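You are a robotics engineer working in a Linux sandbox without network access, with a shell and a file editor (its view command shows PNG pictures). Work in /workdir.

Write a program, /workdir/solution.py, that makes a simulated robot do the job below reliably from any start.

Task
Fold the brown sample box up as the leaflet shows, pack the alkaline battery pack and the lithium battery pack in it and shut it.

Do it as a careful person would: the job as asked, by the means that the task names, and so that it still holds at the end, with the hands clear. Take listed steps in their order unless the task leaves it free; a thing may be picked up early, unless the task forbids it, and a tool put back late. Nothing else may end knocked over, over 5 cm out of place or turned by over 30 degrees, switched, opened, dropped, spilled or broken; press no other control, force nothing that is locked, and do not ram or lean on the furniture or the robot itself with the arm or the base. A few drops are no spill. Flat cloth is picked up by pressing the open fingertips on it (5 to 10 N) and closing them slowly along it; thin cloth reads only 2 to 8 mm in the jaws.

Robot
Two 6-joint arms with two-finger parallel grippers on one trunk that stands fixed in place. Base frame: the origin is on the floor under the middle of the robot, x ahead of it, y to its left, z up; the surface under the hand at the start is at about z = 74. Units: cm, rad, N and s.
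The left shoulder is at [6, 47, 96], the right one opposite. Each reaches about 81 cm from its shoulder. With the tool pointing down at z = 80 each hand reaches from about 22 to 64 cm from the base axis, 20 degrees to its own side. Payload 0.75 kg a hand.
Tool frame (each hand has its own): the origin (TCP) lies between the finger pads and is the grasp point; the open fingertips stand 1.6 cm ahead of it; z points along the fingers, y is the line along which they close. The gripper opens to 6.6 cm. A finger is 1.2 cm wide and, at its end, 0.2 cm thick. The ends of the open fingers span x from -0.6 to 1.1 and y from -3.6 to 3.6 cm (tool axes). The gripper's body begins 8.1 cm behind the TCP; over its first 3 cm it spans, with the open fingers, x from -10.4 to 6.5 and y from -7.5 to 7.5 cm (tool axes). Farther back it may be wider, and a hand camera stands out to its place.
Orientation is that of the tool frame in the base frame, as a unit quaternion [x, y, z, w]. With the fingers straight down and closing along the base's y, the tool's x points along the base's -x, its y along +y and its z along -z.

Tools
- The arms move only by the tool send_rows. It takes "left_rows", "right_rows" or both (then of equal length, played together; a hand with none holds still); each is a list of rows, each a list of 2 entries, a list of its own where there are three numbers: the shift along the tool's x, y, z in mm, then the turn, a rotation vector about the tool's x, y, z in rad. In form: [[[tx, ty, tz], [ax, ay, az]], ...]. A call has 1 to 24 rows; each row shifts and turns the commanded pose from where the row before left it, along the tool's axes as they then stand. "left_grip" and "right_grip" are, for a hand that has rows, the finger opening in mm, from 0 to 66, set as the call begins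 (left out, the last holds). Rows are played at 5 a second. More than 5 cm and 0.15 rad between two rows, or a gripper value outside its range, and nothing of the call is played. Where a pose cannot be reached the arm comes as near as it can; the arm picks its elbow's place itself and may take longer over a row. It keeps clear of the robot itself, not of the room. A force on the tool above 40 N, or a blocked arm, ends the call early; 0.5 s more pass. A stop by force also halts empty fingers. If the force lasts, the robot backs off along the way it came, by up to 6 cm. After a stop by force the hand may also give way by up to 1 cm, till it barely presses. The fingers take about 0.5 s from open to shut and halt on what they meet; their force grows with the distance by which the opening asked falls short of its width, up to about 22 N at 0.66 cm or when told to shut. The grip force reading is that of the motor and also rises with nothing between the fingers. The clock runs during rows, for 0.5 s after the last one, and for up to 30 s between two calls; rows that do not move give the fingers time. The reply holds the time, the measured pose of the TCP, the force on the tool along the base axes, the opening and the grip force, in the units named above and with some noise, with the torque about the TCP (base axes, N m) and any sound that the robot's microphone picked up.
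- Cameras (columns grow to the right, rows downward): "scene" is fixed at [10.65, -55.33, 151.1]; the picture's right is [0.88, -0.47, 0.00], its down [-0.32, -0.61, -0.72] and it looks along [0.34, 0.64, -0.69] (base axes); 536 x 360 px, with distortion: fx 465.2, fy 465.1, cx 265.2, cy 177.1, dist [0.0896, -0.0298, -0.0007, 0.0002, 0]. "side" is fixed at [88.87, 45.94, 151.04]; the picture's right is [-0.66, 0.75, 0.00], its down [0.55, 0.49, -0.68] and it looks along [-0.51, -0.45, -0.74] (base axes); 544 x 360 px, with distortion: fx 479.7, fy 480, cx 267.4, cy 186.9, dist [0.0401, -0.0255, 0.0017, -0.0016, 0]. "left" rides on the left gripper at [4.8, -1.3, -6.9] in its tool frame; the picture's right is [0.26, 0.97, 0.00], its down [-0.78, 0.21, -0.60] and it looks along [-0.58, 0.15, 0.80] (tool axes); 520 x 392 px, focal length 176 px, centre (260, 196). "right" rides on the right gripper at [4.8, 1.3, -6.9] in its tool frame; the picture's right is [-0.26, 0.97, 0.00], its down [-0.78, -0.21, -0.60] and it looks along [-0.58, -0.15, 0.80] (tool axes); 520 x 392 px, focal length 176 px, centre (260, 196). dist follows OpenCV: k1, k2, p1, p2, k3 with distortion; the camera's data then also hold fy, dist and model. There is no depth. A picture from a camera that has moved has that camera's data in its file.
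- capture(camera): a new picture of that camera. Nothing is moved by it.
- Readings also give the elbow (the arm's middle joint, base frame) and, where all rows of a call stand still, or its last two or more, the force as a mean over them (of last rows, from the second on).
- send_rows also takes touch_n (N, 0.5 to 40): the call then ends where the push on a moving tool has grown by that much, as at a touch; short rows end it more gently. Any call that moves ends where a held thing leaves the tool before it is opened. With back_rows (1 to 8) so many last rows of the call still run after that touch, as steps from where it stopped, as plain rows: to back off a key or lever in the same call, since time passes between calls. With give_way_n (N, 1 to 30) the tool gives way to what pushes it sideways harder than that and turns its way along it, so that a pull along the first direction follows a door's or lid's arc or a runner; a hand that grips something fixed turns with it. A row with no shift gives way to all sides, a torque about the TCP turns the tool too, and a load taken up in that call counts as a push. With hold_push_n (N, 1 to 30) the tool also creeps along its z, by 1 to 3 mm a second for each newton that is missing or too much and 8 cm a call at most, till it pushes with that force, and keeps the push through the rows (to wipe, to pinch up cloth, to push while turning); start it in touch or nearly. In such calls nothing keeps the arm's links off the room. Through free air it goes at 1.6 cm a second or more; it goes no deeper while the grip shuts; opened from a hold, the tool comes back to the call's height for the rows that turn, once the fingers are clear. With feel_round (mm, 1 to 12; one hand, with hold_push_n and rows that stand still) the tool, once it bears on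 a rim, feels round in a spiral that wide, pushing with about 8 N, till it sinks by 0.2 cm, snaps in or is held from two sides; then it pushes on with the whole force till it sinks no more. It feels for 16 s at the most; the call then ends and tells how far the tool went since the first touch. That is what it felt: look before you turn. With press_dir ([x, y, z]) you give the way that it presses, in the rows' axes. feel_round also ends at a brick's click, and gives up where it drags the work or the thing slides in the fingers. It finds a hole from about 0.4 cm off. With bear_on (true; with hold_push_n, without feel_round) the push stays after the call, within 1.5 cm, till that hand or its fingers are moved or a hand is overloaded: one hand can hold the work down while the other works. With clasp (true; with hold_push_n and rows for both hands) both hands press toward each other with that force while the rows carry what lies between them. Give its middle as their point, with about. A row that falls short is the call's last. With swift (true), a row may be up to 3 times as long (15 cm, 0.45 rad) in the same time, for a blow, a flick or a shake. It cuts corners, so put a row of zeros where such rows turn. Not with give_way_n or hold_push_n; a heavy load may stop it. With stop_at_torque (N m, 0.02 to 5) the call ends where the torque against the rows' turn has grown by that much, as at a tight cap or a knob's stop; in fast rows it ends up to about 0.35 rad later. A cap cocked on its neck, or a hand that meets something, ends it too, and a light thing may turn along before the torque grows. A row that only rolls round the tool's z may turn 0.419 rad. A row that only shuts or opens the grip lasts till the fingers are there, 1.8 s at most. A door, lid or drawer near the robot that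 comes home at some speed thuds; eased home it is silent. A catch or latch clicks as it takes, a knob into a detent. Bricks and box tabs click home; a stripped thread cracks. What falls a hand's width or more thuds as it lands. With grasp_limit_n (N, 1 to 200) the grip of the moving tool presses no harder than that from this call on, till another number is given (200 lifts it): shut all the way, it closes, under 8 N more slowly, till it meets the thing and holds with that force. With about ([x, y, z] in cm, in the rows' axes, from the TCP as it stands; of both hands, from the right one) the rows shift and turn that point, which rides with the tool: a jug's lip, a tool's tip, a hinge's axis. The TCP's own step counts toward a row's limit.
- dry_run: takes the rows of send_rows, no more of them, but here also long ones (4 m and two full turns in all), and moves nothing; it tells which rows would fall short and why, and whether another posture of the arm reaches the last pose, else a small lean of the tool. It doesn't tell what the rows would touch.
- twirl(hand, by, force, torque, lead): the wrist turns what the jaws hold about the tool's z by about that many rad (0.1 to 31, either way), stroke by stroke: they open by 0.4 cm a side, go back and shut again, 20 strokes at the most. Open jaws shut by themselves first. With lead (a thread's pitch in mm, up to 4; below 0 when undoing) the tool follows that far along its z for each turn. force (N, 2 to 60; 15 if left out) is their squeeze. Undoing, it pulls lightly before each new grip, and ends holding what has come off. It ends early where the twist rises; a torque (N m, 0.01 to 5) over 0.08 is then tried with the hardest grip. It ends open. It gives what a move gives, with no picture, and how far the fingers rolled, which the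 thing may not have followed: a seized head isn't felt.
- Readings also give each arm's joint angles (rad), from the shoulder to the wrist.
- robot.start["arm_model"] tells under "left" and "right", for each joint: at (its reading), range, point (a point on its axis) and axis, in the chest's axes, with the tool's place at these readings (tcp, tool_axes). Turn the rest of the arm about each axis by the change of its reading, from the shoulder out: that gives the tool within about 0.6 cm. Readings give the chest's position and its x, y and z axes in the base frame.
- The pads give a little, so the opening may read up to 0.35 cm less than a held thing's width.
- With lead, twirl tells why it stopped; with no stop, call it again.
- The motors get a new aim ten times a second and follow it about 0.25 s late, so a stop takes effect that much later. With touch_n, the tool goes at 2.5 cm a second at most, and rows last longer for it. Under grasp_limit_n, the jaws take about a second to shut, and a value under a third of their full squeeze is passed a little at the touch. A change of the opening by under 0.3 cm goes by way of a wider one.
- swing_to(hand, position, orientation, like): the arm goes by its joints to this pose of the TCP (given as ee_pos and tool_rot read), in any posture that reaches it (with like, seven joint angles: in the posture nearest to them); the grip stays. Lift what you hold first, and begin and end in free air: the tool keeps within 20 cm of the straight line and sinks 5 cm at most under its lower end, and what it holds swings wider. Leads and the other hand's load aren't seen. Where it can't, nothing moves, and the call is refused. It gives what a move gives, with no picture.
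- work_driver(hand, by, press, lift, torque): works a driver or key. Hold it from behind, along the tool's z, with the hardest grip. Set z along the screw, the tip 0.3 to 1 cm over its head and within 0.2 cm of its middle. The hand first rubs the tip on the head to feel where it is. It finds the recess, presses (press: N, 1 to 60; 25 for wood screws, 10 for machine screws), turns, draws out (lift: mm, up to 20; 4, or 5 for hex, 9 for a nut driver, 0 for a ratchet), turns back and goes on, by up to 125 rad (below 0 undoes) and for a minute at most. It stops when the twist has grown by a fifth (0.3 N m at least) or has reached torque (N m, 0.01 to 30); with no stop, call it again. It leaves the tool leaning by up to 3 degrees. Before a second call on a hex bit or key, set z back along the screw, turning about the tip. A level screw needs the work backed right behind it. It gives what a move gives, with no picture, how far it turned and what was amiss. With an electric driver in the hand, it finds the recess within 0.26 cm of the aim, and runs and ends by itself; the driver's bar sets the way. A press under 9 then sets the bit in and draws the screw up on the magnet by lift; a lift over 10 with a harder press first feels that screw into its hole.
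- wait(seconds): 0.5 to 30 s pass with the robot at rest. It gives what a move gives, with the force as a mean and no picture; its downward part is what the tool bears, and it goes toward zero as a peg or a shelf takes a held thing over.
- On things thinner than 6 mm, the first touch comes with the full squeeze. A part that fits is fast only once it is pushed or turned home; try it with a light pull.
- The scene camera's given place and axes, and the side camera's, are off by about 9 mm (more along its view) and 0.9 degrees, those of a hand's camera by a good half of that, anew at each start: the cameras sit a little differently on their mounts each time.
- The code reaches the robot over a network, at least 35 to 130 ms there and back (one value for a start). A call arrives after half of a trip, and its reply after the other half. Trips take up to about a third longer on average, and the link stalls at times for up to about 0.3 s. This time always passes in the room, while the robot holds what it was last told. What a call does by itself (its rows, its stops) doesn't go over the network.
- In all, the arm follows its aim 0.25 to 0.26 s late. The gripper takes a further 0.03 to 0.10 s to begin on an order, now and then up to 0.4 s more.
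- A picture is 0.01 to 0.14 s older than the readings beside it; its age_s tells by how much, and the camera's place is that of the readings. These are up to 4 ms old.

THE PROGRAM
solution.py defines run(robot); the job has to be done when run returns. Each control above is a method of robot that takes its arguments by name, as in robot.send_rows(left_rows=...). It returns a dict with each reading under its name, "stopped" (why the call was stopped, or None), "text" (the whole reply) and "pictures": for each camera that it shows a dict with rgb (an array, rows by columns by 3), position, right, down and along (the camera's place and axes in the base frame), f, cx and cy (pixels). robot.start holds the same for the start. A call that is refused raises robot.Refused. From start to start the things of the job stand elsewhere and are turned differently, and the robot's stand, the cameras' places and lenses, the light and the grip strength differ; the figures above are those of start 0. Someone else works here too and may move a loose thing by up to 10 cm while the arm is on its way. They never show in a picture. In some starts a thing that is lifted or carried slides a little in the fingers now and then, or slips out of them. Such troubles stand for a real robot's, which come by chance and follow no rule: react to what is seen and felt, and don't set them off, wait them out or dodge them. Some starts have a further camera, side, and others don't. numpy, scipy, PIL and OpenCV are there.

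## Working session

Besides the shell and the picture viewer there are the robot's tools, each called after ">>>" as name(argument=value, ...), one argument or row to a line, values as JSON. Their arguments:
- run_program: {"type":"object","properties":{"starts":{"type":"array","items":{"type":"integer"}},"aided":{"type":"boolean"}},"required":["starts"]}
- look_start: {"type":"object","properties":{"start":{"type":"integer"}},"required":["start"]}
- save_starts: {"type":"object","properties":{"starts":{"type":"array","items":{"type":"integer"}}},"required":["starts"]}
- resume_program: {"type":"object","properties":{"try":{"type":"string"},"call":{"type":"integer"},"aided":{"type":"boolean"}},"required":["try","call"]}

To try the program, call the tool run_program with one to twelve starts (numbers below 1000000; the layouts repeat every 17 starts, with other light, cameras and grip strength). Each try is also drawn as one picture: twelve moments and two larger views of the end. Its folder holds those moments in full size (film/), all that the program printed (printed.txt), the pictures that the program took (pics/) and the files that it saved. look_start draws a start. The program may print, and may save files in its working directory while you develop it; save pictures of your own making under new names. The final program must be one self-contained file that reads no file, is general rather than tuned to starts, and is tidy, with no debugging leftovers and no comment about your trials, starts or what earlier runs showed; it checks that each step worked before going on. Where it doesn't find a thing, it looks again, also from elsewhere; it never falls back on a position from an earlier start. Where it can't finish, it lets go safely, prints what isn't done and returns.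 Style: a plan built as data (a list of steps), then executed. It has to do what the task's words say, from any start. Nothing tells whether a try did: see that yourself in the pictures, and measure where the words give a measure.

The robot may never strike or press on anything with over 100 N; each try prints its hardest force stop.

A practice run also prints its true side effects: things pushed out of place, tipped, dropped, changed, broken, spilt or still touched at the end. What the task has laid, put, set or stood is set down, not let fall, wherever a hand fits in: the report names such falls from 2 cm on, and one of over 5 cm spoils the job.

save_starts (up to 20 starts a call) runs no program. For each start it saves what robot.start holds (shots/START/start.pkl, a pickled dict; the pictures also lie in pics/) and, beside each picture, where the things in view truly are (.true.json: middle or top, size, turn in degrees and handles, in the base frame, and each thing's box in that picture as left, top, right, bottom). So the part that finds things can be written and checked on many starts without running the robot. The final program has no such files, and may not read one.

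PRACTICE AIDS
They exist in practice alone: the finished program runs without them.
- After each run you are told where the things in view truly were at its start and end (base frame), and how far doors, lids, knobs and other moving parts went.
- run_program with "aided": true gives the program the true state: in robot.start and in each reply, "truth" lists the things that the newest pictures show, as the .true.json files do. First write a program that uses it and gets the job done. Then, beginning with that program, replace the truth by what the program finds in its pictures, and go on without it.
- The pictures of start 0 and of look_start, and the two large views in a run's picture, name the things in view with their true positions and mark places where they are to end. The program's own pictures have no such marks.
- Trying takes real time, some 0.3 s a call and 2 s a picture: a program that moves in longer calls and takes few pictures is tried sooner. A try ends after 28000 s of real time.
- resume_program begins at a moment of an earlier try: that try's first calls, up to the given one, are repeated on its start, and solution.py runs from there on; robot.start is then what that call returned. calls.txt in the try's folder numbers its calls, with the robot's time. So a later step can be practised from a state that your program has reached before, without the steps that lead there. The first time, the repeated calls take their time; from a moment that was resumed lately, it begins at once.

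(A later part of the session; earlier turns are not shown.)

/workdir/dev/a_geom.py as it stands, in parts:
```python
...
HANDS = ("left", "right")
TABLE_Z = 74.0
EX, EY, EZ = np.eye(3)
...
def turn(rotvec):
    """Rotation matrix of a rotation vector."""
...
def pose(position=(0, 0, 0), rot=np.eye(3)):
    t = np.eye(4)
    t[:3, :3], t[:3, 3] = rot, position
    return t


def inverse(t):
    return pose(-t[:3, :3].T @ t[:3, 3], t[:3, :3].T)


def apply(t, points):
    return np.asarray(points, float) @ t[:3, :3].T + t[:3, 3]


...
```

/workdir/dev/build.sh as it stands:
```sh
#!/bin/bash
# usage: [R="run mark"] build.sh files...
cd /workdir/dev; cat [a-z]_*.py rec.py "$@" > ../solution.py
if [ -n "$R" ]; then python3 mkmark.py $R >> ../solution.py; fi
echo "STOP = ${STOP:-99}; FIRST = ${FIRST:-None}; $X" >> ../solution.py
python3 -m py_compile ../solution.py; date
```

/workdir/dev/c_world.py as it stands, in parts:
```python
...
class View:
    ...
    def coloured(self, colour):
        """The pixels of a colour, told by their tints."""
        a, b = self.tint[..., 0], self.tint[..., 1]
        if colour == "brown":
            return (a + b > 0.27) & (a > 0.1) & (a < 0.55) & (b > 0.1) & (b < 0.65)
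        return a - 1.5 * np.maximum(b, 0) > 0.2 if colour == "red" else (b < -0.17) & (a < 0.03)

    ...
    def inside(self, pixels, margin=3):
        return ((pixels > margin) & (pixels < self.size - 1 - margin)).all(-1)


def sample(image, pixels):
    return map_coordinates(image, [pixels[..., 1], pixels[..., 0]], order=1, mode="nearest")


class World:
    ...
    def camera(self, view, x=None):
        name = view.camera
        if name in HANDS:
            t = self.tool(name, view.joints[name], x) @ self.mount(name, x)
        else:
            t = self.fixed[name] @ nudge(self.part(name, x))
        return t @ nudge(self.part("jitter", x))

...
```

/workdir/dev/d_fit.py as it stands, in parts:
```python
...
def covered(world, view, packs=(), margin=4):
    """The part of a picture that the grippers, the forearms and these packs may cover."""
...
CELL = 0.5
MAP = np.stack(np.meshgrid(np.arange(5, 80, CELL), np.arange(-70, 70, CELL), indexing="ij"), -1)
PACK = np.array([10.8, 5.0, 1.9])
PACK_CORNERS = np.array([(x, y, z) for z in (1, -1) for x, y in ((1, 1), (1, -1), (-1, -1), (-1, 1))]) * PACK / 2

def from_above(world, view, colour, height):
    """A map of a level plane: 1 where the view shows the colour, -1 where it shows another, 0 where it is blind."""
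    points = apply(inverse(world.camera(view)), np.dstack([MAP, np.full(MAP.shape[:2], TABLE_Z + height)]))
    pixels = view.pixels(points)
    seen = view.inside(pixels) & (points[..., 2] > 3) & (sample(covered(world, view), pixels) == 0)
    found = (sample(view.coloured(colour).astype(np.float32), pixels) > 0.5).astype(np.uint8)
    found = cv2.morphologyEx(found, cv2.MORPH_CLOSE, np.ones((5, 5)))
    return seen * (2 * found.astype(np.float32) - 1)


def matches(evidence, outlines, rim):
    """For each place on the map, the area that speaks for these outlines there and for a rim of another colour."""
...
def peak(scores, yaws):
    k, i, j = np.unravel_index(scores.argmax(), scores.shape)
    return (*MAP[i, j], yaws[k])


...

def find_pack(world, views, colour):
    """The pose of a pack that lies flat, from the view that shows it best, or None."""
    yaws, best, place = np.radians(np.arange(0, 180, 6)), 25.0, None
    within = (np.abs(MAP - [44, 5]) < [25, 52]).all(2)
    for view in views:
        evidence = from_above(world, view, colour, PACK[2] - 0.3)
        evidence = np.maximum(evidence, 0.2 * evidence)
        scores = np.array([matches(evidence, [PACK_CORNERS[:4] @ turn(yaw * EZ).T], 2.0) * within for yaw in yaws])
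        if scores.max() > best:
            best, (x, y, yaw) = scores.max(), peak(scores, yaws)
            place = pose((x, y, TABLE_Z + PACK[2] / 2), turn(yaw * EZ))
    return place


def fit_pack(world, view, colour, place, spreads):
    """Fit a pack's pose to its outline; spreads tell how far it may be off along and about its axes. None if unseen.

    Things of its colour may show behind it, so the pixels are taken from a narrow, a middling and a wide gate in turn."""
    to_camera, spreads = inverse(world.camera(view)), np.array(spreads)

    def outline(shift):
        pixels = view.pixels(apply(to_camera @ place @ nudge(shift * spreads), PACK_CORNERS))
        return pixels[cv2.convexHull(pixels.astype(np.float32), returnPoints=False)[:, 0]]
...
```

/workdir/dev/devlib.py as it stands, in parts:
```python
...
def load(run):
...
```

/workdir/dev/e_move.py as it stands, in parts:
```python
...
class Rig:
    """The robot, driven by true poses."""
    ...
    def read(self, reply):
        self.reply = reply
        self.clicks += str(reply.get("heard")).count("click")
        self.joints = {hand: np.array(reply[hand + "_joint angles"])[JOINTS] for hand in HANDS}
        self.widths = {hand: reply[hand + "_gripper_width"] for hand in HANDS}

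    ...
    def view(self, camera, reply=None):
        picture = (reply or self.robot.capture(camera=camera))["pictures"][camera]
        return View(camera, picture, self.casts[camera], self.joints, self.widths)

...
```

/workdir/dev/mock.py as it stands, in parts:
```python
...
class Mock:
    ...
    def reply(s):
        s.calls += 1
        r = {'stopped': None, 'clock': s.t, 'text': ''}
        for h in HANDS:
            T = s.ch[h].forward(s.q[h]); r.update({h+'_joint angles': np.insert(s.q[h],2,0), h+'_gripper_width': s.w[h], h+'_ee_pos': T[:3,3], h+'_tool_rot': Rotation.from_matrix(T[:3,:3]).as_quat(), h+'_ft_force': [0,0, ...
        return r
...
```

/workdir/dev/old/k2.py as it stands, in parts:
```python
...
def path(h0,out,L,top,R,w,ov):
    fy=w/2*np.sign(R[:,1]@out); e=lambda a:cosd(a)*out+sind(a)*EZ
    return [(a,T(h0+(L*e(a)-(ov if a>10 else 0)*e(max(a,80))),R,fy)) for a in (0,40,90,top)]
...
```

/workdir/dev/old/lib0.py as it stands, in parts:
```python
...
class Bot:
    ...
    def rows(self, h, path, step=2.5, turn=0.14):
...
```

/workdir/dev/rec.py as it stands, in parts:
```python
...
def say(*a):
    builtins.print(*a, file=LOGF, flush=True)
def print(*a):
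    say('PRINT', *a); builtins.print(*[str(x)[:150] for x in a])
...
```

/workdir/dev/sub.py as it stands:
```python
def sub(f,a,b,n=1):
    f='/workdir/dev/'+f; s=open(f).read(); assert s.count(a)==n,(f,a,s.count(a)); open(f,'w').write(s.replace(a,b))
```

```bash
cd /workdir/dev; cat rec.py; cat > xp.py <<'E'
_play = Rig.play
def _dbg(s, hands, rows, options):
    try:
        return _play(s, hands, rows, options)
    finally:
        say('PLAY', hands, len(rows), {h: np.round(s.joints[h], 2).tolist() for h in HANDS}, {h: np.round(rows[-1][h][1], 2).tolist() for h in hands}); say(s.reply['text'][:900])
        s.n = getattr(s, 'n', 0) + 1
        if s.n > 7: raise SystemError
Rig.play = _dbg
E
STOP=1 X="SHADOW = False" ./build.sh xlib.py xp.py
```

```text
import pickle, traceback, builtins, base64, copy
RESUME = None; SHADOW = True
np.set_printoptions(precision=2, suppress=True, linewidth=200)
LOGF = open('log.txt', 'w')
def say(*a):
    builtins.print(*a, file=LOGF, flush=True)
def print(*a):
    say('PRINT', *a); builtins.print(*[str(x)[:150] for x in a])
class Rec:
    """development wrapper: logs every call"""
    def __init__(s, robot):
        s._r = robot; s.start = robot.start; s.Refused = robot.Refused; s.log = [('start', {}, s._slim(robot.start))]; s.notes = {}; s.truth = {}; s.clock = 0; s.base = 0; s._t(robot.start)
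    def _t(s, r):
        s.clock = r.get('clock', s.clock)
        s.fresh = {t['name'].replace('brown sample box', '').strip(): t for t in r.get('truth', [])}
        for n, t in s.fresh.items():
            o = s.truth.get(n)
            if o and 'yaw' in t and 'centre' in t and t['centre'][2] < 75.3 and np.hypot(*np.subtract(t['centre'], o['centre'])[:2]) > 3.6: say('  JUMP', n[:8], o['centre'], t['centre'], '#%d' % (len(s.log) - 1 + s.base))
        s.truth.update(s.fresh); s.when = getattr(s, 'when', None) if 'when' in s.__dict__ else {}
        s.when.update({TRUE_NAME[n]: len(s.log) - 1 for n in s.fresh if n in TRUE_NAME})
    def _slim(s, r):
        o = {k: v for k, v in r.items() if k not in ('pictures',)}
        o['pictures'] = {c: dict(p) for c, p in r.get('pictures', {}).items()}
        for p in o['pictures'].values():
            p['rgb'] = cv2.imencode('.png', p['rgb'])[1]
        return o
    def __getattr__(s, n):
        def f(**kw):
            r = getattr(s._r, n)(**kw); s.log.append((n, kw, s._slim(r))); s._t(r); s.heard(r); return r
        return f
    def heard(s, r):
        for l in r.get('text', '').split('\n'):
            if l.strip() and not re.match(r'(left|right)(_| joint| elbow)|clock|chest|truth|pict|taken|stops so', l) and 'camera' not in l: say('  !!', len(s.log) - 1 + s.base, l[:110])
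    def save(s):
        pickle.dump({'log': s.log, 'notes': s.notes}, open('log.pkl', 'wb'))
    def hinges(s):
        return {TRUE_NAME[n]: t['now'] for n, t in s.truth.items() if n in TRUE_NAME and 'now' in t}
    def state(s):
        x = s.truth.get('')
        return '#%d t%.0f %s | %s' % (s.base + len(s.log) - 1, s.clock, x and '%.1f %.1f %.0f%s' % (*x['centre'][:2], x['yaw'], ' tilt%s' % x['tilt'] if x['tilt'] else ''), brief(s.hinges()))
def short(h): return {'front': 'F', 'top': 'T', 'inner': 'I', 'back': 'B', 'lid': 'L', 'flap': 'P'}[h] if isinstance(h, str) else h[0][0] + ''.join('+' if k > 0 else '-' for k in h[1:])
def brief(A): return ' '.join('%s:%.0f' % (short(h), A[h]) for h in HINGES if abs(A.get(h, 0)) > 2.5)
TRUE_NAME = {'front wall': 'front', 'wall top': 'top', 'inner wall': 'inner', 'back wall': 'back', 'lid': 'lid', 'lid flap': 'flap'}
for _n, _s in (('right', 1), ('left', -1)):
    TRUE_NAME.update({_n + ' side': ('side', _s), _n + ' lid wing': ('wing', _s), _n + ' front ear': ('ear', _s, -1), _n + ' back ear': ('ear', _s, 1)})
def true_box(T):
    t = T['']; yaw = np.radians(t['yaw']); c = np.array(t['centre'][:2])
    return c[0], c[1], yaw
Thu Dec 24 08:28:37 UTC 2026
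```

>>> run_program(
  starts=[112],
  aided=true,
)

```text
start 112: the program ran to its end; ended at 39 s after 16 calls; force stops 0; side effects: none; picture: runs/061_start112/film.png
truly, at the start (base frame, cm): brown sample box middle [47.3, -8.8, 74.1], turned 168.0 degrees; alkaline battery pack middle [44.7, 17.7, 74.9], turned 105.0 degrees; brown sample box inside top [47.2, -9.0, 74.3], turned 168.0 degrees; lithium battery pack middle [58.3, 11.1, 74.9], turned -176.0 degrees; brown sample box right back ear middle [35.5, -16.0, 74.1], turned to 0.0 degrees (shut 90.0, open 0.0); brown sample box right lid wing middle [34.5, -25.3, 74.1], turned to 0.0 degrees (shut 90.0, open 0.0); brown sample box right side middle [37.5, -6.7, 74.1], turned to 0.0 degrees (shut 90.0, open 0.0); brown sample box back wall middle [45.3, -18.1, 74.1], turned to -0.0 degrees (shut 90.0, open 0.0); brown sample box lid middle [43.4, -26.9, 74.1], turned to -0.0 degrees (shut 90.0, open 0.0); brown sample box right front ear middle [39.5, 2.6, 74.1], turned to 0.0 degrees (shut 90.0, open 0.0); brown sample box lid flap middle [41.7, -35.3, 74.1], turned to 0.0 degrees (shut 90.0, open 0.0); brown sample box front wall middle [49.2, 0.5, 74.1], turned to -0.0 degrees (shut 90.0, open 0.0); brown sample box left back ear middle [55.1, -20.1, 74.1], turned to 0.0 degrees (shut 90.0, open 0.0); brown sample box inner wall middle [50.1, 4.8, 74.1], turned to 0.0 degrees (shut 90.0, open 0.0); brown sample box left lid wing middle [52.3, -29.1, 74.1], turned to 0.0 degrees (shut 90.0, open 0.0); brown sample box wall top middle [49.7, 2.7, 74.1], turned to 0.0 degrees (shut 90.0, open 0.0)
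truly, at the end (base frame, cm): brown sample box middle [47.3, -8.8, 74.1], turned 168.0 degrees; alkaline battery pack middle [44.7, 17.7, 74.9], turned 105.0 degrees; brown sample box inside top [47.2, -9.0, 74.3], turned 168.0 degrees; lithium battery pack middle [58.3, 11.1, 74.9], turned -176.0 degrees; brown sample box back wall middle [45.3, -18.1, 74.1], turned to -0.0 degrees (shut 90.0, open 0.0); brown sample box right back ear middle [35.5, -16.0, 74.1], turned to 0.0 degrees (shut 90.0, open 0.0); brown sample box right lid wing middle [34.5, -25.3, 74.1], turned to 0.0 degrees (shut 90.0, open 0.0); brown sample box lid middle [43.4, -26.9, 74.1], turned to -0.0 degrees (shut 90.0, open 0.0); brown sample box right side middle [37.5, -6.7, 74.1], turned to 0.0 degrees (shut 90.0, open 0.0); brown sample box left back ear middle [55.1, -20.1, 74.1], turned to 0.0 degrees (shut 90.0, open 0.0); brown sample box right front ear middle [39.5, 2.6, 74.1], turned to 0.0 degrees (shut 90.0, open 0.0); brown sample box left lid wing middle [52.3, -29.1, 74.1], turned to 0.0 degrees (shut 90.0, open 0.0); brown sample box left side middle [57.1, -10.9, 74.1], turned to 0.0 degrees (shut 90.0, open 0.0); brown sample box lid flap middle [41.7, -35.3, 74.1], turned to 0.0 degrees (shut 90.0, open 0.0); brown sample box front wall middle [49.2, 0.5, 74.1], turned to -0.0 degrees (shut 90.0, open 0.0); brown sample box wall top middle [49.7, 2.7, 74.1], turned to 0.0 degrees (shut 90.0, open 0.0)
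truly, parts that move: brown sample box right back ear turns from 90 (shut) to 0 (open) degrees: 0 at the start, 0 to 0 on the way, 0 at the end; brown sample box right lid wing turns from 90 (shut) to 0 (open) degrees: 0 at the start, 0 to 0 on the way, 0 at the end; brown sample box right side turns from 90 (shut) to 0 (open) degrees: 0 at the start, 0 to 0 on the way, 0 at the end; brown sample box back wall turns from 90 (shut) to 0 (open) degrees: -0 at the start, -0 to -0 on the way, -0 at the end; brown sample box lid turns from 90 (shut) to 0 (open) degrees: -0 at the start, -0 to -0 on the way, -0 at the end; brown sample box right front ear turns from 90 (shut) to 0 (open) degrees: 0 at the start, 0 to 0 on the way, 0 at the end; brown sample box lid flap turns from 90 (shut) to 0 (open) degrees: 0 at the start, 0 to 0 on the way, 0 at the end; brown sample box front wall turns from 90 (shut) to 0 (open) degrees: -0 at the start, -0 to -0 on the way, -0 at the end
move the packs out of the way: a move was stopped: out of reach
 File "solution.py", line 2147, in _dbg
    if s.n > 7: raise SystemError
                ^^^^^^^^^^^^^^^^^
SystemError
```

```bash
cd /workdir; cp dev/old/v8/solution.txt solution.py; cut -c1-600 runs/060_start112/log.txt | head -60
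```

```text
cut: runs/060_start112/log.txt: No such file or directory
```

```bash
cd /workdir; cut -c1-400 runs/061_start112/log.txt | grep -v "^left_\|^right_\|^chest\|^left \|^right " | head -60
```

```text
room {0: np.float64(39.4), 1: np.float64(41.0), -1: np.float64(38.0)} [47.47 -8.71 -0.01  0.    0.    2.94] #2 t2 47.3 -8.8 168 | 
PLAY ['right'] 12 {'left': [0.88, 0.18, 1.33, -0.0, 1.66, 0.88], 'right': [0.29, 0.02, 1.98, 0.46, 1.1, 1.59]} {'right': [0.28, 0.01, 1.98, 0.46, 1.1, 1.59]}
clock: 9.1
STEP 0 move the packs out of the way attempt 0 #3 t9 47.3 -8.8 168 | 
  !! 4 left hand out of reach, approached as far as the arm can: row 16 (row 16: the arm would meet the robot's body;
PLAY ['left'] 16 {'left': [-0.8, -0.17, 2.58, 0.2, 0.96, 0.61], 'right': [0.28, 0.02, 1.98, 0.47, 1.1, 1.59]} {'left': [-0.82, -0.18, 2.59, 0.19, 0.95, 0.61]}
clock: 13.1
PRINT move the packs out of the way: a move was stopped: out of reach
PLAY ['left'] 7 {'left': [-0.84, -0.3, 2.47, 0.16, 1.18, 0.63], 'right': [0.28, 0.02, 1.98, 0.47, 1.1, 1.59]} {'left': [-0.84, -0.28, 2.47, 0.16, 1.18, 0.63]}
clock: 15.1
PLAY ['left'] 16 {'left': [0.56, 0.22, 1.71, 0.4, 1.03, 1.96], 'right': [0.28, 0.02, 1.99, 0.46, 1.1, 1.59]} {'left': [0.57, 0.22, 1.71, 0.4, 1.03, 1.96]}
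clock: 20.4
PLAY ['right'] 4 {'left': [0.56, 0.23, 1.71, 0.4, 1.03, 1.96], 'right': [0.56, 0.22, 1.7, 0.41, 1.05, 1.89]} {'right': [0.56, 0.22, 1.7, 0.41, 1.05, 1.88]}
clock: 21.8
   check 0.4 0.2 0.2 err[s+:-5] #13 t22 47.3 -8.8 168 | 
STEP 0 move the packs out of the way attempt 1 #13 t22 47.3 -8.8 168 | 
PLAY ['left'] 24 {'left': [0.95, 0.18, 2.0, 0.11, 0.93, 0.52], 'right': [0.56, 0.23, 1.69, 0.41, 1.05, 1.89]} {'left': [0.95, 0.18, 1.99, 0.12, 0.93, 0.52]}
clock: 35.3
PLAY ['left'] 12 {'left': [1.15, 0.16, 2.13, -0.03, 0.88, -0.2], 'right': [0.56, 0.23, 1.69, 0.41, 1.05, 1.89]} {'left': [1.15, 0.15, 2.13, -0.03, 0.88, -0.2]}
clock: 38.3
  !! 16 left hand out of reach, approached as far as the arm can: row 1 (row 1: the arm would meet the robot's body; s
PLAY ['left'] 1 {'left': [1.15, 0.16, 2.14, -0.03, 0.87, -0.2], 'right': [0.56, 0.23, 1.69, 0.41, 1.05, 1.89]} {'left': [1.15, 0.2, 2.15, -0.03, 0.81, -0.2]}
clock: 39.0
Traceback (most recent call last):
  File "solution.py", line 2143, in _dbg
    return _play(s, hands, rows, options)
  File "solution.py", line 911, in play
    raise Failed(f"a move was stopped: {trouble}")
<run_path>.Failed: a move was stopped: out of reach

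During handling of the above exception, another exception occurred:

Traceback (most recent call last):
  File "solution.py", line 2135, in run
    try: execute(job, plan, todo); print('DONE', robot.state())
         ~~~~~~~^^^^^^^^^^^^^^^^^
  File "solution.py", line 1996, in execute
    step.action[0](job, *step.action[1:])
    ~~~~~~~~~~~~~~^^^^^^^^^^^^^^^^^^^^^^^
  File "solution.py", line 2129, in action
    job.mark(i); job.words = step.words; say('STEP', i, step.words, 'attempt', job.attempt, robot.state()); f[0](job, *f[1:]); robot.save()
                                                                                                            ~~~~^^^^^^^^^^^^^
  File "solution.py", line 1813, in park
    goal = self.take(colour, goal)
  File "solution.py", line 1733, in take
    self.follow("left", Aim(self.grip_on(pack, side, lean) @ pose(-height * EZ), 2.0), width=6.6, free=True)
    ~~~~~~~~~~~^^^^^^^^^^^^^^^^^^^^^^^^^^^^^^^^^^^^^^^^^^^^^^^^^^^^^^^^^^^^^^^^^^^^^^^^^^^^^^^^^^^^^^^^^^^^^
  File "solution.py", line 2110, in follow
    _Job.follow(s, hand, *aims, **kw)
    ~~~~~~~~~~~^^^^^^^^^^^^^^^^^^^^^^
  File "solution.py", line 1040, in follow
    self.rig.move({hand: aims}, None if width is None else {hand: width}, free=free)
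    ~~~~~~~~~~~~~^^^^^^^^^^^^^^^^^^^^^^^^^^^^^^^^^^^^^^^^^^^^^^^^^^^^^^^^^^^^^^^^^^^
  File "solution.py", line 876, in move
    rows = rows[self.play(hands, rows[:24], options):]
                ~~~~~~~~~^^^^^^^^^^^^^^^^^^^^^^^^^^^
  File "solution.py", line 2147, in _dbg
    if s.n > 7: raise SystemError
                ^^^^^^^^^^^^^^^^^
SystemError
```

```bash
cd /workdir/dev; cat > fp.py <<'E'
import pickle,sys,glob,json
exec(''.join(open(f).read() for f in sorted(glob.glob('[a-z]_*.py'))))
np.set_printoptions(precision=1,suppress=True,linewidth=150)
def per_view(world,view,colour):
    yaws=np.radians(np.arange(0,180,6)); within=(np.abs(MAP-[44,5])<[25,52]).all(2)
    ev=from_above(world,view,colour,PACK[2]-0.3); ev=np.maximum(ev,0.2*ev)
    sc=np.array([matches(ev,[PACK_CORNERS[:4]@turn(y*EZ).T],2.0)*within for y in yaws])
    x,y,yaw=peak(sc,yaws); return sc.max(),x,y,np.degrees(yaw)
if __name__=='__main__':
  for s in sys.argv[1:]:
    st=pickle.load(open(f'/workdir/shots/{s}/start.pkl','rb')); rig=Rig(type('R',(),{'start':st})()); w=rig.world
    T={}
    for f in glob.glob(f'/workdir/shots/{s}/pics/*.true.json'): T.update({t['name']:t for t in json.load(open(f))['things']})
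    views=[rig.view(c,st) for c in (*w.fixed,*HANDS)]
    for col,n in (('red','alkaline'),('blue','lithium')):
        t=T.get(n+' battery pack'); print(s,col,t and t['centre'][:2],' | '.join('%s %.0f (%.0f %.0f %.0f)'%(v.camera,*per_view(w,v,col)) for v in views))
    ims=[]
    for v in views:
        im=v.rgb.clip(0,255).astype(np.uint8).copy(); im[v.coloured('red')]=(255,0,255); im[v.coloured('blue')]=(0,255,255); ims.append(cv2.resize(np.vstack([v.lens['rgb'],im]),(480,680)))
    cv2.imwrite('/workdir/v/a.png',np.hstack(ims)[...,::-1])
E
python3 fp.py 95 112
```

```text
95 red [44.6, 17.8] scene 44 (46 18 66) | side 45 (43 21 60) | left 75 (44 19 102) | right 69 (43 16 102)
95 blue [58.3, 11.2] scene 46 (60 12 30) | side 25 (24 22 54) | left 50 (58 13 0) | right 11 (49 -32 156)
112 red [44.7, 17.7] scene 65 (45 18 102) | side 10 (20 -46 42) | left 59 (44 18 102) | right 68 (43 15 102)
112 blue [58.3, 11.1] scene 58 (20 20 90) | side 42 (56 10 18) | left 59 (58 12 12) | right 11 (47 -36 156)
```

View /workdir/v/a.png

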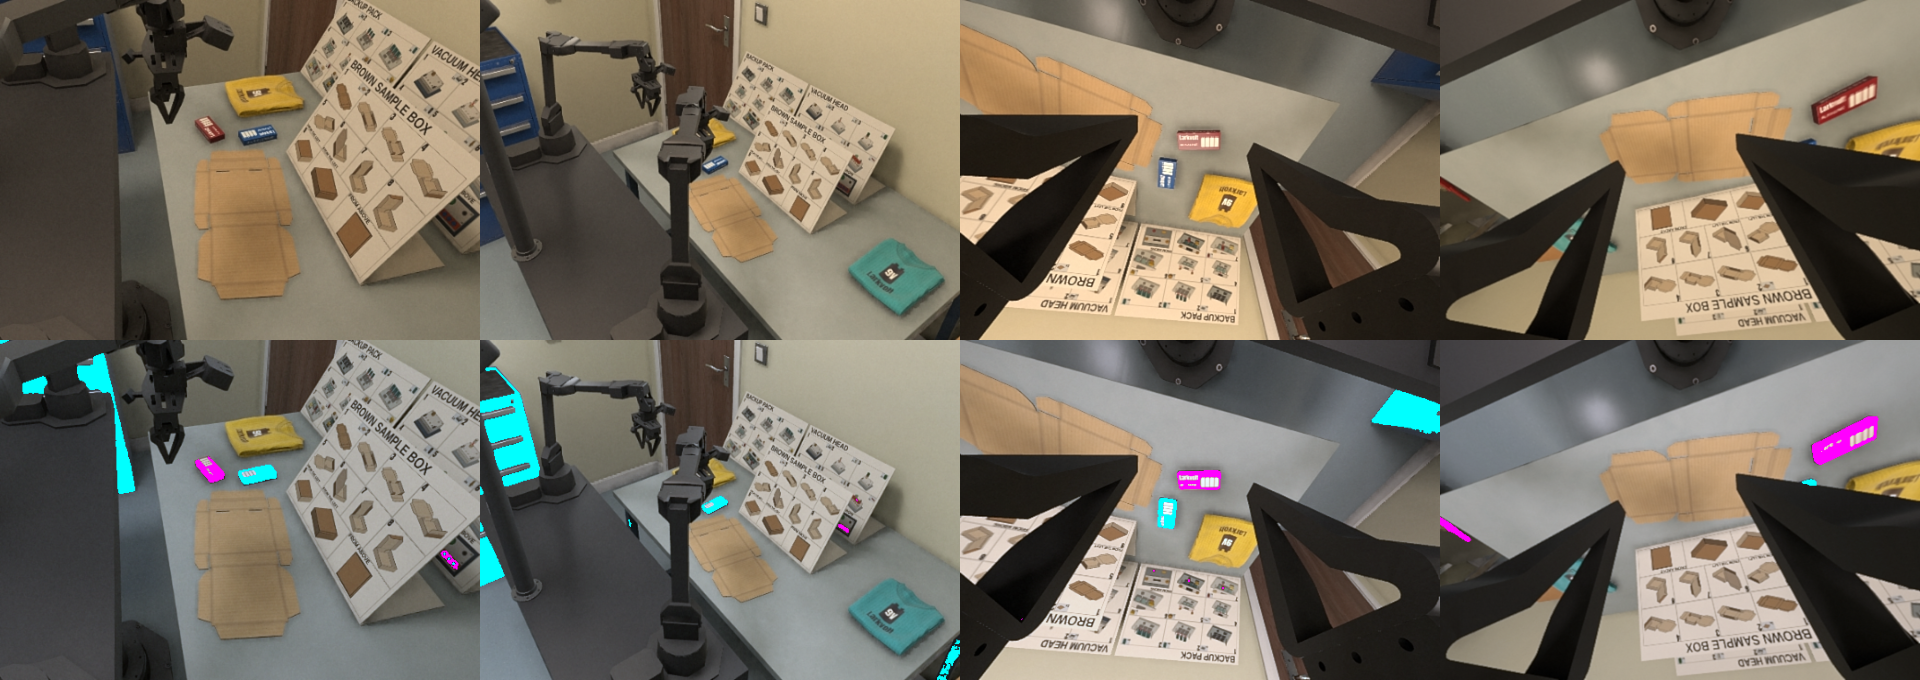

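```bash
cd /workdir/dev; python3 - <<'E'
from sub import *
sub('d_fit.py','''def from_above(world, view, colour, height):
    """A map of a level plane: 1 where the view shows the colour, -1 where it shows another, 0 where it is blind."""
    points = apply(inverse(world.camera(view)), np.dstack([MAP, np.full(MAP.shape[:2], TABLE_Z + height)]))
    pixels = view.pixels(points)
    seen = view.inside(pixels) & (points[..., 2] > 3) & (sample(covered(world, view), pixels) == 0)
    found = (sample(view.coloured(colour).astype(np.float32), pixels) > 0.5).astype(np.uint8)
    found = cv2.morphologyEx(found, cv2.MORPH_CLOSE, np.ones((5, 5)))
    return seen * (2 * found.astype(np.float32) - 1)
''','''def from_above(world, view, colour, height, largest=np.inf):
    """A map of a level plane: 1 where the view shows the colour, -1 where it shows another, 0 where it is blind.

    A patch of more than the largest area is some other thing's."""
    points = apply(inverse(world.camera(view)), np.dstack([MAP, np.full(MAP.shape[:2], TABLE_Z + height)]))
    pixels = view.pixels(points)
    shown = view.inside(pixels) & (points[..., 2] > 3)
    found = (shown & (sample(view.coloured(colour).astype(np.float32), pixels) > 0.5)).astype(np.uint8)
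    found = cv2.morphologyEx(found, cv2.MORPH_CLOSE, np.ones((5, 5)))
    patches = cv2.connectedComponents(found)[1]
    found *= np.bincount(patches.ravel())[patches] * CELL ** 2 < largest
    return (shown & (sample(covered(world, view), pixels) == 0)) * (2 * found.astype(np.float32) - 1)
''',1)
a=open('d_fit.py').read(); i=a.index('def find_pack'); j=a.index('def fit_pack')
open('old_find.txt','w').write(a[i:j])
open('d_fit.py','w').write(a[:i]+'''def find_pack(world, views, colour):
    """The pose of a pack that lies flat, or None. Each view offers its best match, and the others vote on it."""
    yaws, within, scores = np.radians(np.arange(0, 180, 6)), (np.abs(MAP - [44, 5]) < [25, 52]).all(2), []
    for view in views:
        evidence = from_above(world, view, colour, PACK[2] - 0.3, 3 * PACK[0] * PACK[1])
        evidence = np.maximum(evidence, 0.2 * evidence)
        scores.append(np.array([matches(evidence, [PACK_CORNERS[:4] @ turn(yaw * EZ).T], 2.0) * within for yaw in yaws]))
    votes = sum(cv2.dilate(np.maximum(score.max(0) - 15, 0), np.ones((17, 17))) for score in scores)
    offers = [(score.max() + votes.flat[score.max(0).argmax()], peak(score, yaws)) for score in scores if score.max() > 25]
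    if not offers:
        return None
    x, y, yaw = max(offers)[1]
    return pose((x, y, TABLE_Z + PACK[2] / 2), turn(yaw * EZ))


'''+a[j:])
E
cat > fp2.py <<'E'
import pickle,sys,glob,json,os
def load(d):
    g={}; exec(''.join(open(f).read() for f in sorted(glob.glob(d+'/[a-z]_*.py'))),g); return g
O,N=load('old/v8'),load('.')
import numpy as np, cv2
def starts():
    for p in sorted(glob.glob('/workdir/shots/*/start.pkl')):
        st=pickle.load(open(p,'rb')); T={}
        for f in glob.glob(os.path.dirname(p)+'/pics/*.true.json'): T.update({t['name']:t for t in json.load(open(f))['things']})
        yield p.split('/')[-2],st,T
    for p in sorted(glob.glob('/workdir/runs/05[3478]_*/log.pkl')):
        st=pickle.load(open(p,'rb'))['log'][0][2]
        for q in st['pictures'].values(): q['rgb']=cv2.imdecode(q['rgb'],1)
        yield p.split('/')[-2],st,{t['name']:t for t in st.get('truth',[])}
part=int(sys.argv[1]); n=0
for k,(name,st,T) in enumerate(starts()):
    if k%2!=part: continue
    out=[]
    for G in (O,N):
        rig=G['Rig'](type('R',(),{'start':st})()); w=rig.world; views=[rig.view(c,st) for c in (*w.fixed,'left','right')]
        for col,nm in (('red','alkaline'),('blue','lithium')):
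            t=T.get(nm+' battery pack'); err=lambda p: -1 if p is None else 99 if not t else np.hypot(*(p[:2,3]-t['centre'][:2]))
            out.append('%s %.0f [%s]'%(col[0],err(G['find_pack'](w,views,col)),' '.join('%.0f'%err(G['find_pack'](w,[v],col)) for v in views)))
    print(name,'OLD',*out[:2],'NEW',*out[2:],flush=True)
E
(python3 fp2.py 0 > /tmp/f0 & python3 fp2.py 1 > /tmp/f1; wait); cat /tmp/f0 /tmp/f1
```

```text
0 OLD r 4 [-1 0 2 4] b 0 [-1 0 2 -1] NEW r 4 [-1 0 2 4] b 0 [-1 0 2 -1]
10 OLD r 3 [5 -1 -1 3] b 2 [4 2 -1 -1] NEW r 3 [5 -1 -1 3] b 2 [4 2 -1 -1]
112 OLD r 3 [1 -1 1 3] b 1 [40 3 1 -1] NEW r 3 [1 -1 1 3] b 1 [1 3 1 -1]
13 OLD r 2 [1 3 2 3] b 1 [1 -1 4 2] NEW r 2 [1 3 2 3] b 1 [1 -1 4 2]
15 OLD r 1 [3 1 1 -1] b 4 [4 -1 51 4] NEW r 1 [3 1 1 -1] b 4 [4 -1 51 4]
2 OLD r 2 [4 2 0 0] b 4 [4 2 2 -1] NEW r 0 [4 2 0 0] b 2 [4 2 2 -1]
4 OLD r 1 [3 2 5 1] b 4 [2 2 4 1] NEW r 2 [3 2 5 1] b 4 [2 2 4 1]
6 OLD r 4 [4 6 1 2] b 3 [3 -1 2 3] NEW r 4 [4 6 1 2] b 3 [3 -1 2 3]
8 OLD r 1 [3 -1 1 -1] b 7 [3 1 2 7] NEW r 1 [3 -1 1 -1] b 2 [3 1 2 7]
95 OLD r 1 [2 4 1 3] b 2 [2 36 2 -1] NEW r 1 [2 4 1 3] b 2 [2 36 2 -1]
053_start35 OLD r 1 [1 -1 1 2] b 1 [1 -1 1 2] NEW r 1 [1 -1 1 2] b 1 [1 -1 1 2]
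053_start37 OLD r 2 [-1 1 2 -1] b 2 [8 1 2 5] NEW r 2 [-1 1 2 -1] b 5 [8 1 2 5]
053_start39 OLD r 2 [2 1 2 -1] b 2 [-1 1 2 0] NEW r 2 [2 1 2 -1] b 2 [-1 1 2 0]
053_start43 OLD r 1 [-1 -1 1 1] b 1 [-1 -1 1 -1] NEW r 1 [-1 -1 1 1] b 1 [-1 -1 1 -1]
053_start47 OLD r 2 [1 -1 2 2] b 4 [1 -1 4 -1] NEW r 2 [1 -1 2 2] b 4 [1 -1 4 -1]
053_start50 OLD r 2 [1 2 2 -1] b 2 [2 3 2 -1] NEW r 2 [1 2 2 -1] b 2 [2 3 2 -1]
054_start52 OLD r 1 [4 2 1 2] b 2 [4 2 2 2] NEW r 1 [4 2 1 2] b 2 [4 2 2 2]
054_start56 OLD r 3 [3 -1 2 -1] b 2 [3 42 2 1] NEW r 3 [3 -1 2 -1] b 2 [3 42 2 1]
054_start58 OLD r 1 [1 1 1 -1] b 1 [-1 2 1 -1] NEW r 1 [1 1 1 -1] b 1 [-1 2 1 -1]
054_start61 OLD r 5 [6 -1 -1 5] b 6 [6 -1 -1 -1] NEW r 5 [6 -1 -1 5] b 6 [6 -1 -1 -1]
054_start65 OLD r 0 [2 1 0 4] b 1 [2 1 1 2] NEW r 0 [2 1 0 4] b 1 [2 1 1 2]
054_start67 OLD r 2 [2 6 2 -1] b 1 [-1 5 1 6] NEW r 2 [2 6 2 -1] b 1 [-1 5 1 6]
057_start69 OLD r 1 [1 5 1 2] b 2 [1 4 1 2] NEW r 1 [1 5 1 2] b 2 [1 4 1 2]
057_start71 OLD r 1 [1 -1 1 4] b 1 [2 -1 1 5] NEW r 1 [1 -1 1 4] b 1 [2 -1 1 5]
057_start73 OLD r 1 [3 1 2 -1] b 1 [2 1 1 0] NEW r 2 [3 1 2 -1] b 1 [2 1 1 0]
057_start75 OLD r 0 [2 0 -1 8] b 0 [2 0 3 9] NEW r 2 [2 0 -1 8] b 0 [2 0 3 9]
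057_start77 OLD r 1 [3 1 1 -1] b 1 [3 2 1 -1] NEW r 1 [3 1 1 -1] b 1 [3 2 1 -1]
057_start84 OLD r 3 [2 2 3 -1] b 2 [2 2 2 5] NEW r 3 [2 2 3 -1] b 2 [2 2 2 5]
058_start101 OLD r 2 [4 1 2 7] b 1 [1 1 2 -1] NEW r 2 [4 1 2 7] b 1 [1 1 2 -1]
058_start80 OLD r 2 [1 1 2 4] b 2 [2 62 2 4] NEW r 2 [1 1 2 4] b 2 [2 62 2 4]
058_start85 OLD r 2 [1 2 2 3] b 1 [0 1 2 -1] NEW r 2 [1 2 2 3] b 1 [0 1 2 -1]
058_start87 OLD r 1 [2 -1 -1 1] b 2 [2 -1 -1 -1] NEW r 1 [2 -1 -1 1] b 2 [2 -1 -1 -1]
058_start90 OLD r 2 [1 2 2 -1] b 1 [2 1 2 1] NEW r 2 [1 2 2 -1] b 1 [2 1 2 1]
058_start99 OLD r 1 [2 -1 1 2] b 2 [60 15 2 1] NEW r 1 [2 -1 1 2] b 2 [60 15 2 1]
1 OLD r 1 [2 -1 1 -1] b 2 [-1 -1 2 -1] NEW r 1 [2 -1 1 -1] b 2 [-1 -1 2 -1]
11 OLD r 3 [2 1 3 2] b 1 [2 1 5 4] NEW r 3 [2 1 3 2] b 1 [2 1 5 4]
12 OLD r 2 [0 1 2 5] b 1 [0 1 2 8] NEW r 1 [0 1 2 5] b 1 [0 1 2 8]
14 OLD r 1 [3 1 1 4] b 1 [61 0 1 3] NEW r 1 [3 1 1 4] b 1 [61 0 1 3]
16 OLD r 3 [-1 2 3 -1] b 2 [-1 2 2 -1] NEW r 3 [-1 2 3 -1] b 2 [-1 2 2 -1]
3 OLD r 2 [1 1 2 4] b 3 [1 0 3 4] NEW r 1 [1 1 2 4] b 3 [1 0 3 4]
5 OLD r 2 [2 -1 2 0] b 1 [3 1 1 2] NEW r 2 [2 -1 2 0] b 1 [3 1 1 2]
7 OLD r 2 [2 -1 1 3] b 1 [2 -1 1 -1] NEW r 2 [2 -1 1 3] b 1 [2 -1 1 -1]
9 OLD r 2 [2 3 -1 0] b 2 [2 -1 -1 -1] NEW r 2 [2 3 -1 0] b 2 [2 -1 -1 -1]
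053_start34 OLD r 1 [-1 1 2 3] b 3 [4 1 3 -1] NEW r 1 [-1 1 2 3] b 3 [4 1 3 -1]
053_start36 OLD r 1 [1 -1 1 1] b 2 [2 3 3 -1] NEW r 1 [1 -1 1 1] b 3 [2 3 3 -1]
053_start38 OLD r 5 [2 1 5 -1] b 1 [2 1 4 1] NEW r 5 [2 1 5 -1] b 1 [2 1 4 1]
053_start40 OLD r 1 [-1 0 1 -1] b 0 [5 0 2 3] NEW r 1 [-1 0 1 -1] b 0 [5 0 2 3]
053_start46 OLD r 2 [1 -1 2 4] b 2 [3 3 2 4] NEW r 2 [1 -1 2 4] b 2 [3 3 2 4]
053_start48 OLD r 1 [-1 -1 1 3] b 1 [4 1 1 2] NEW r 1 [-1 -1 1 3] b 1 [4 1 1 2]
054_start51 OLD r 4 [2 1 2 4] b 2 [2 32 2 -1] NEW r 2 [2 1 2 4] b 2 [2 32 2 -1]
054_start53 OLD r 2 [3 2 -1 3] b 3 [-1 3 -1 4] NEW r 3 [3 2 -1 3] b 3 [-1 3 -1 4]
054_start57 OLD r 1 [-1 1 1 -1] b 2 [1 1 2 4] NEW r 1 [-1 1 1 -1] b 2 [1 1 2 4]
054_start59 OLD r 3 [3 -1 -1 5] b 1 [3 1 -1 -1] NEW r 3 [3 -1 -1 5] b 1 [3 1 -1 -1]
054_start62 OLD r 1 [1 1 3 2] b 0 [3 0 4 4] NEW r 1 [1 1 3 3] b 0 [3 0 4 4]
054_start66 OLD r 1 [-1 1 1 -1] b 0 [3 0 2 3] NEW r 1 [-1 1 1 -1] b 0 [3 0 2 3]
057_start68 OLD r 2 [-1 2 -1 2] b 1 [32 1 2 -1] NEW r 2 [-1 2 -1 2] b 1 [32 1 2 -1]
057_start70 OLD r 2 [4 0 0 2] b 0 [5 0 2 -1] NEW r 2 [4 0 0 2] b 2 [5 0 2 -1]
057_start72 OLD r 5 [-1 -1 5 -1] b 4 [-1 -1 4 -1] NEW r 5 [-1 -1 5 -1] b 4 [-1 -1 4 -1]
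057_start74 OLD r 5 [-1 4 2 5] b 2 [5 -1 2 -1] NEW r 5 [-1 4 2 5] b 2 [5 -1 2 -1]
057_start76 OLD r 4 [4 4 -1 6] b 4 [4 4 -1 -1] NEW r 4 [4 4 -1 6] b 4 [4 4 -1 -1]
057_start78 OLD r 1 [1 -1 -1 5] b 2 [2 -1 -1 -1] NEW r 1 [1 -1 -1 5] b 2 [2 -1 -1 -1]
058_start100 OLD r 1 [4 1 1 -1] b 1 [2 1 -1 3] NEW r 1 [4 1 1 -1] b 1 [2 1 -1 3]
058_start79 OLD r 3 [1 -1 3 -1] b 3 [1 -1 5 3] NEW r 3 [1 -1 3 -1] b 3 [1 -1 5 3]
058_start81 OLD r 1 [4 1 2 -1] b 1 [-1 1 4 1] NEW r 1 [4 1 2 -1] b 1 [-1 1 4 2]
058_start86 OLD r 1 [1 -1 1 3] b 1 [1 -1 1 3] NEW r 3 [1 -1 1 3] b 1 [1 -1 1 3]
058_start88 OLD r 1 [2 -1 1 4] b 4 [4 4 2 3] NEW r 1 [2 -1 1 4] b 4 [4 4 2 3]
058_start95 OLD r 1 [2 4 1 3] b 2 [2 36 2 -1] NEW r 1 [2 4 1 3] b 2 [2 36 2 -1]
```

```bash
cd /workdir/dev; cat > fp3.py <<'E'
import sys; sys.argv=['',2]
exec(open('fp2.py').read())
globals().update({k:v for k,v in N.items() if not k.startswith('__')})
want={'15':2,'95':1,'054_start56':1,'058_start80':1,'058_start99':0,'14':0,'054_start51':1,'057_start68':0}
ims=[]
for name,st,T in starts():
    if name not in want: continue
    rig=Rig(type('R',(),{'start':st})()); w=rig.world; views=[rig.view(c,st) for c in (*w.fixed,'left','right')]
    v=views[want[name]]; p=find_pack(w,[v],'blue'); i,j=np.round((p[:2,3]-MAP[0,0])/CELL).astype(int)
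    yaws=np.radians(np.arange(0,180,6)); o=[]
    for u in views:
        e=from_above(w,u,'blue',1.6,162); sc=np.array([matches(np.maximum(e,.2*e),[PACK_CORNERS[:4]@turn(y*EZ).T],2.0) for y in yaws]).max(0)
        o.append('%s %.0f (max %.0f) seen %.1f'%(u.camera,sc[max(i-8,0):i+9,max(j-8,0):j+9].max(),sc[(np.abs(MAP-[44,5])<[25,52]).all(2)].max(),(e[max(i-8,0):i+9,max(j-8,0):j+9]!=0).mean()))
    print(name,v.camera,p[:2,3],o)
    im=v.lens['rgb'].copy(); px=v.pixels(apply(inverse(w.camera(v))@p,PACK_CORNERS[:4])); cv2.polylines(im,[px.astype(np.int32)],True,(255,0,255),1); ims.append(cv2.resize(im,(480,340)))
cv2.imwrite('/workdir/v/a.png',np.vstack([np.hstack(ims[:4]),np.hstack(ims[4:8])])[...,::-1])
E
python3 fp3.py
```

```text
14 scene [ 25.5 -43. ] ['scene 33 (max 33) seen 1.0', 'side 10 (max 57) seen 1.0', 'left 0 (max 61) seen 0.0', 'right 10 (max 52) seen 1.0']
15 left [22. 44.] ['scene 7 (max 48) seen 0.0', 'side 10 (max 17) seen 1.0', 'left 46 (max 46) seen 0.8', 'right 0 (max 34) seen 0.0']
95 side [23.5 21.5] ['scene 8 (max 46) seen 0.2', 'side 25 (max 25) seen 1.0', 'left 7 (max 50) seen 0.3', 'right 7 (max 11) seen 0.0']
054_start51 side [23.5 17.5] ['scene 9 (max 70) seen 0.0', 'side 32 (max 32) seen 1.0', 'left 5 (max 61) seen 0.0', 'right 7 (max 12) seen 0.0']
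054_start56 side [67.5 55.5] ['scene 0 (max 52) seen 0.0', 'side 30 (max 30) seen 1.0', 'left 5 (max 56) seen 0.0', 'right 0 (max 51) seen 0.0']
057_start68 scene [23.5 26.5] ['scene 35 (max 35) seen 1.0', 'side 10 (max 51) seen 1.0', 'left 0 (max 38) seen 0.0', 'right 7 (max 12) seen 0.3']
058_start80 side [ 20.5 -34.5] ['scene 10 (max 48) seen 0.9', 'side 26 (max 26) seen 1.0', 'left 0 (max 61) seen 0.0', 'right 10 (max 38) seen 1.0']
058_start99 scene [ 23.  -41.5] ['scene 35 (max 35) seen 1.0', 'side 9 (max 31) seen 0.4', 'left 0 (max 65) seen 0.0', 'right 10 (max 48) seen 1.0']
```

View /workdir/v/a.png

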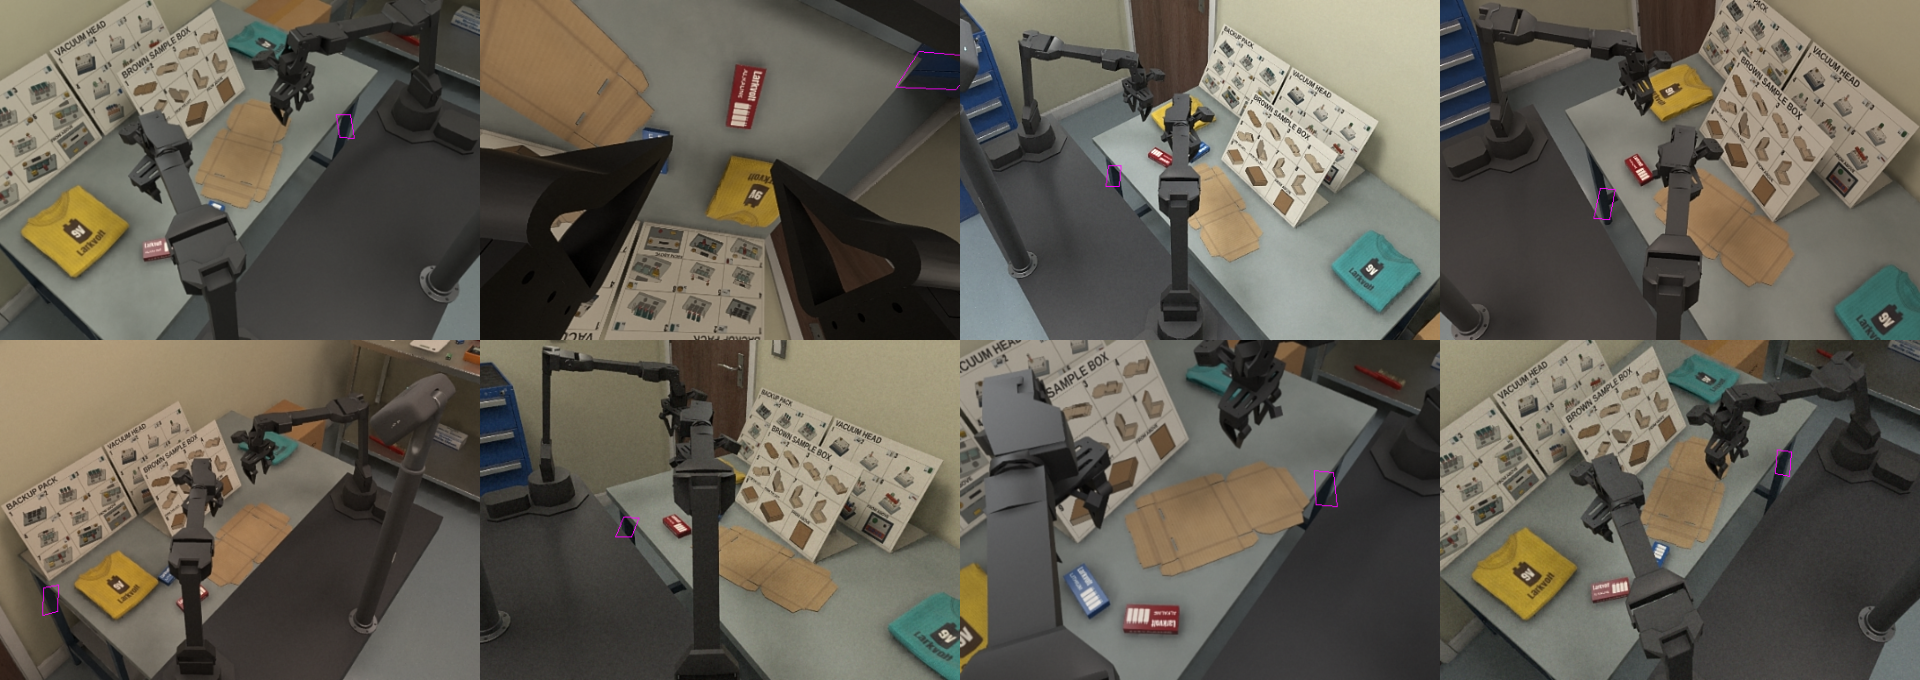

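```bash
cd /workdir/dev; cat > fp4.py <<'E'
import sys; part_=int(sys.argv[1]); sys.argv=['',2]
exec(open('fp2.py').read())
globals().update({k:v for k,v in N.items() if not k.startswith('__')})
for k,(name,st,T) in enumerate(starts()):
    if k%2!=part_: continue
    rig=Rig(type('R',(),{'start':st})()); w=rig.world; views=[rig.view(c,st) for c in (*w.fixed,'left','right')]
    for v in views:
      for col,nm in (('red','alkaline'),('blue','lithium')):
        e=from_above(w,v,col,1.6,162); px=v.pixels(apply(inverse(w.camera(v)),np.dstack([MAP,np.full(MAP.shape[:2],75.6)]))); g=sample(v.grey,px)
        n,lab=cv2.connectedComponents((e>0).astype(np.uint8)); t=T.get(nm+' battery pack')
        for i in range(1,n):
            m=lab==i
            if m.sum()<80 or not t: continue
            c=MAP[m].mean(0)
            if not (np.abs(c-[44,5])<[27,54]).all(): continue
            print(col,'T' if np.hypot(*(c-t['centre'][:2]))<11 else 'F','%.0f %.2f %.2f'%(g[m].mean(),g[m].mean()/np.percentile(v.grey,80),np.percentile(g[m],90)/np.percentile(v.grey,80)),name,v.camera,m.sum()/4,c.round())
E
(python3 fp4.py 0 > /tmp/f0 & python3 fp4.py 1 > /tmp/f1; wait); cat /tmp/f0 /tmp/f1 > /tmp/f; for c in red blue; do echo; grep -c "$c T" /tmp/f; grep "$c T" /tmp/f | sort -k4 -n | head -5;  grep -c "$c F" /tmp/f; grep "$c F" /tmp/f | sort -k4 -n -r | head -12; done
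```

```text
198
red T 79 0.51 0.84 054_start62 right 29.25 [34. 20.]
red T 93 0.58 0.91 058_start95 scene 35.5 [46. 17.]
red T 93 0.58 0.91 95 scene 35.5 [46. 17.]
red T 80 0.59 1.03 054_start67 side 27.0 [26. 12.]
red T 79 0.60 1.16 13 right 35.25 [34. 19.]
0

192
blue T 83 0.53 0.85 057_start77 scene 78.0 [62. 23.]
blue T 67 0.55 0.79 053_start40 scene 26.25 [50. 16.]
blue T 71 0.56 0.94 053_start37 scene 35.75 [47. 12.]
blue T 73 0.57 1.09 13 right 21.5 [46. 16.]
blue T 77 0.57 0.80 054_start67 side 57.0 [49.  3.]
36
blue F 54 0.34 0.36 054_start52 left 46.25 [21. 41.]
blue F 48 0.34 0.37 053_start47 left 72.5 [27. 58.]
blue F 50 0.33 0.35 054_start58 left 37.75 [18. 50.]
blue F 46 0.33 0.35 13 left 87.75 [27. 58.]
blue F 51 0.32 0.35 054_start53 side 30.5 [33. 53.]
blue F 49 0.32 0.35 058_start81 left 74.0 [27. 56.]
blue F 49 0.32 0.34 057_start70 left 39.0 [22. 51.]
blue F 46 0.32 0.34 058_start86 left 44.75 [22. 41.]
blue F 44 0.32 0.35 053_start43 left 62.0 [21. 57.]
blue F 37 0.32 0.34 2 left 35.25 [23. 51.]
blue F 54 0.31 0.33 8 left 38.5 [20. 39.]
blue F 51 0.31 0.34 95 left 46.0 [24. 52.]
```

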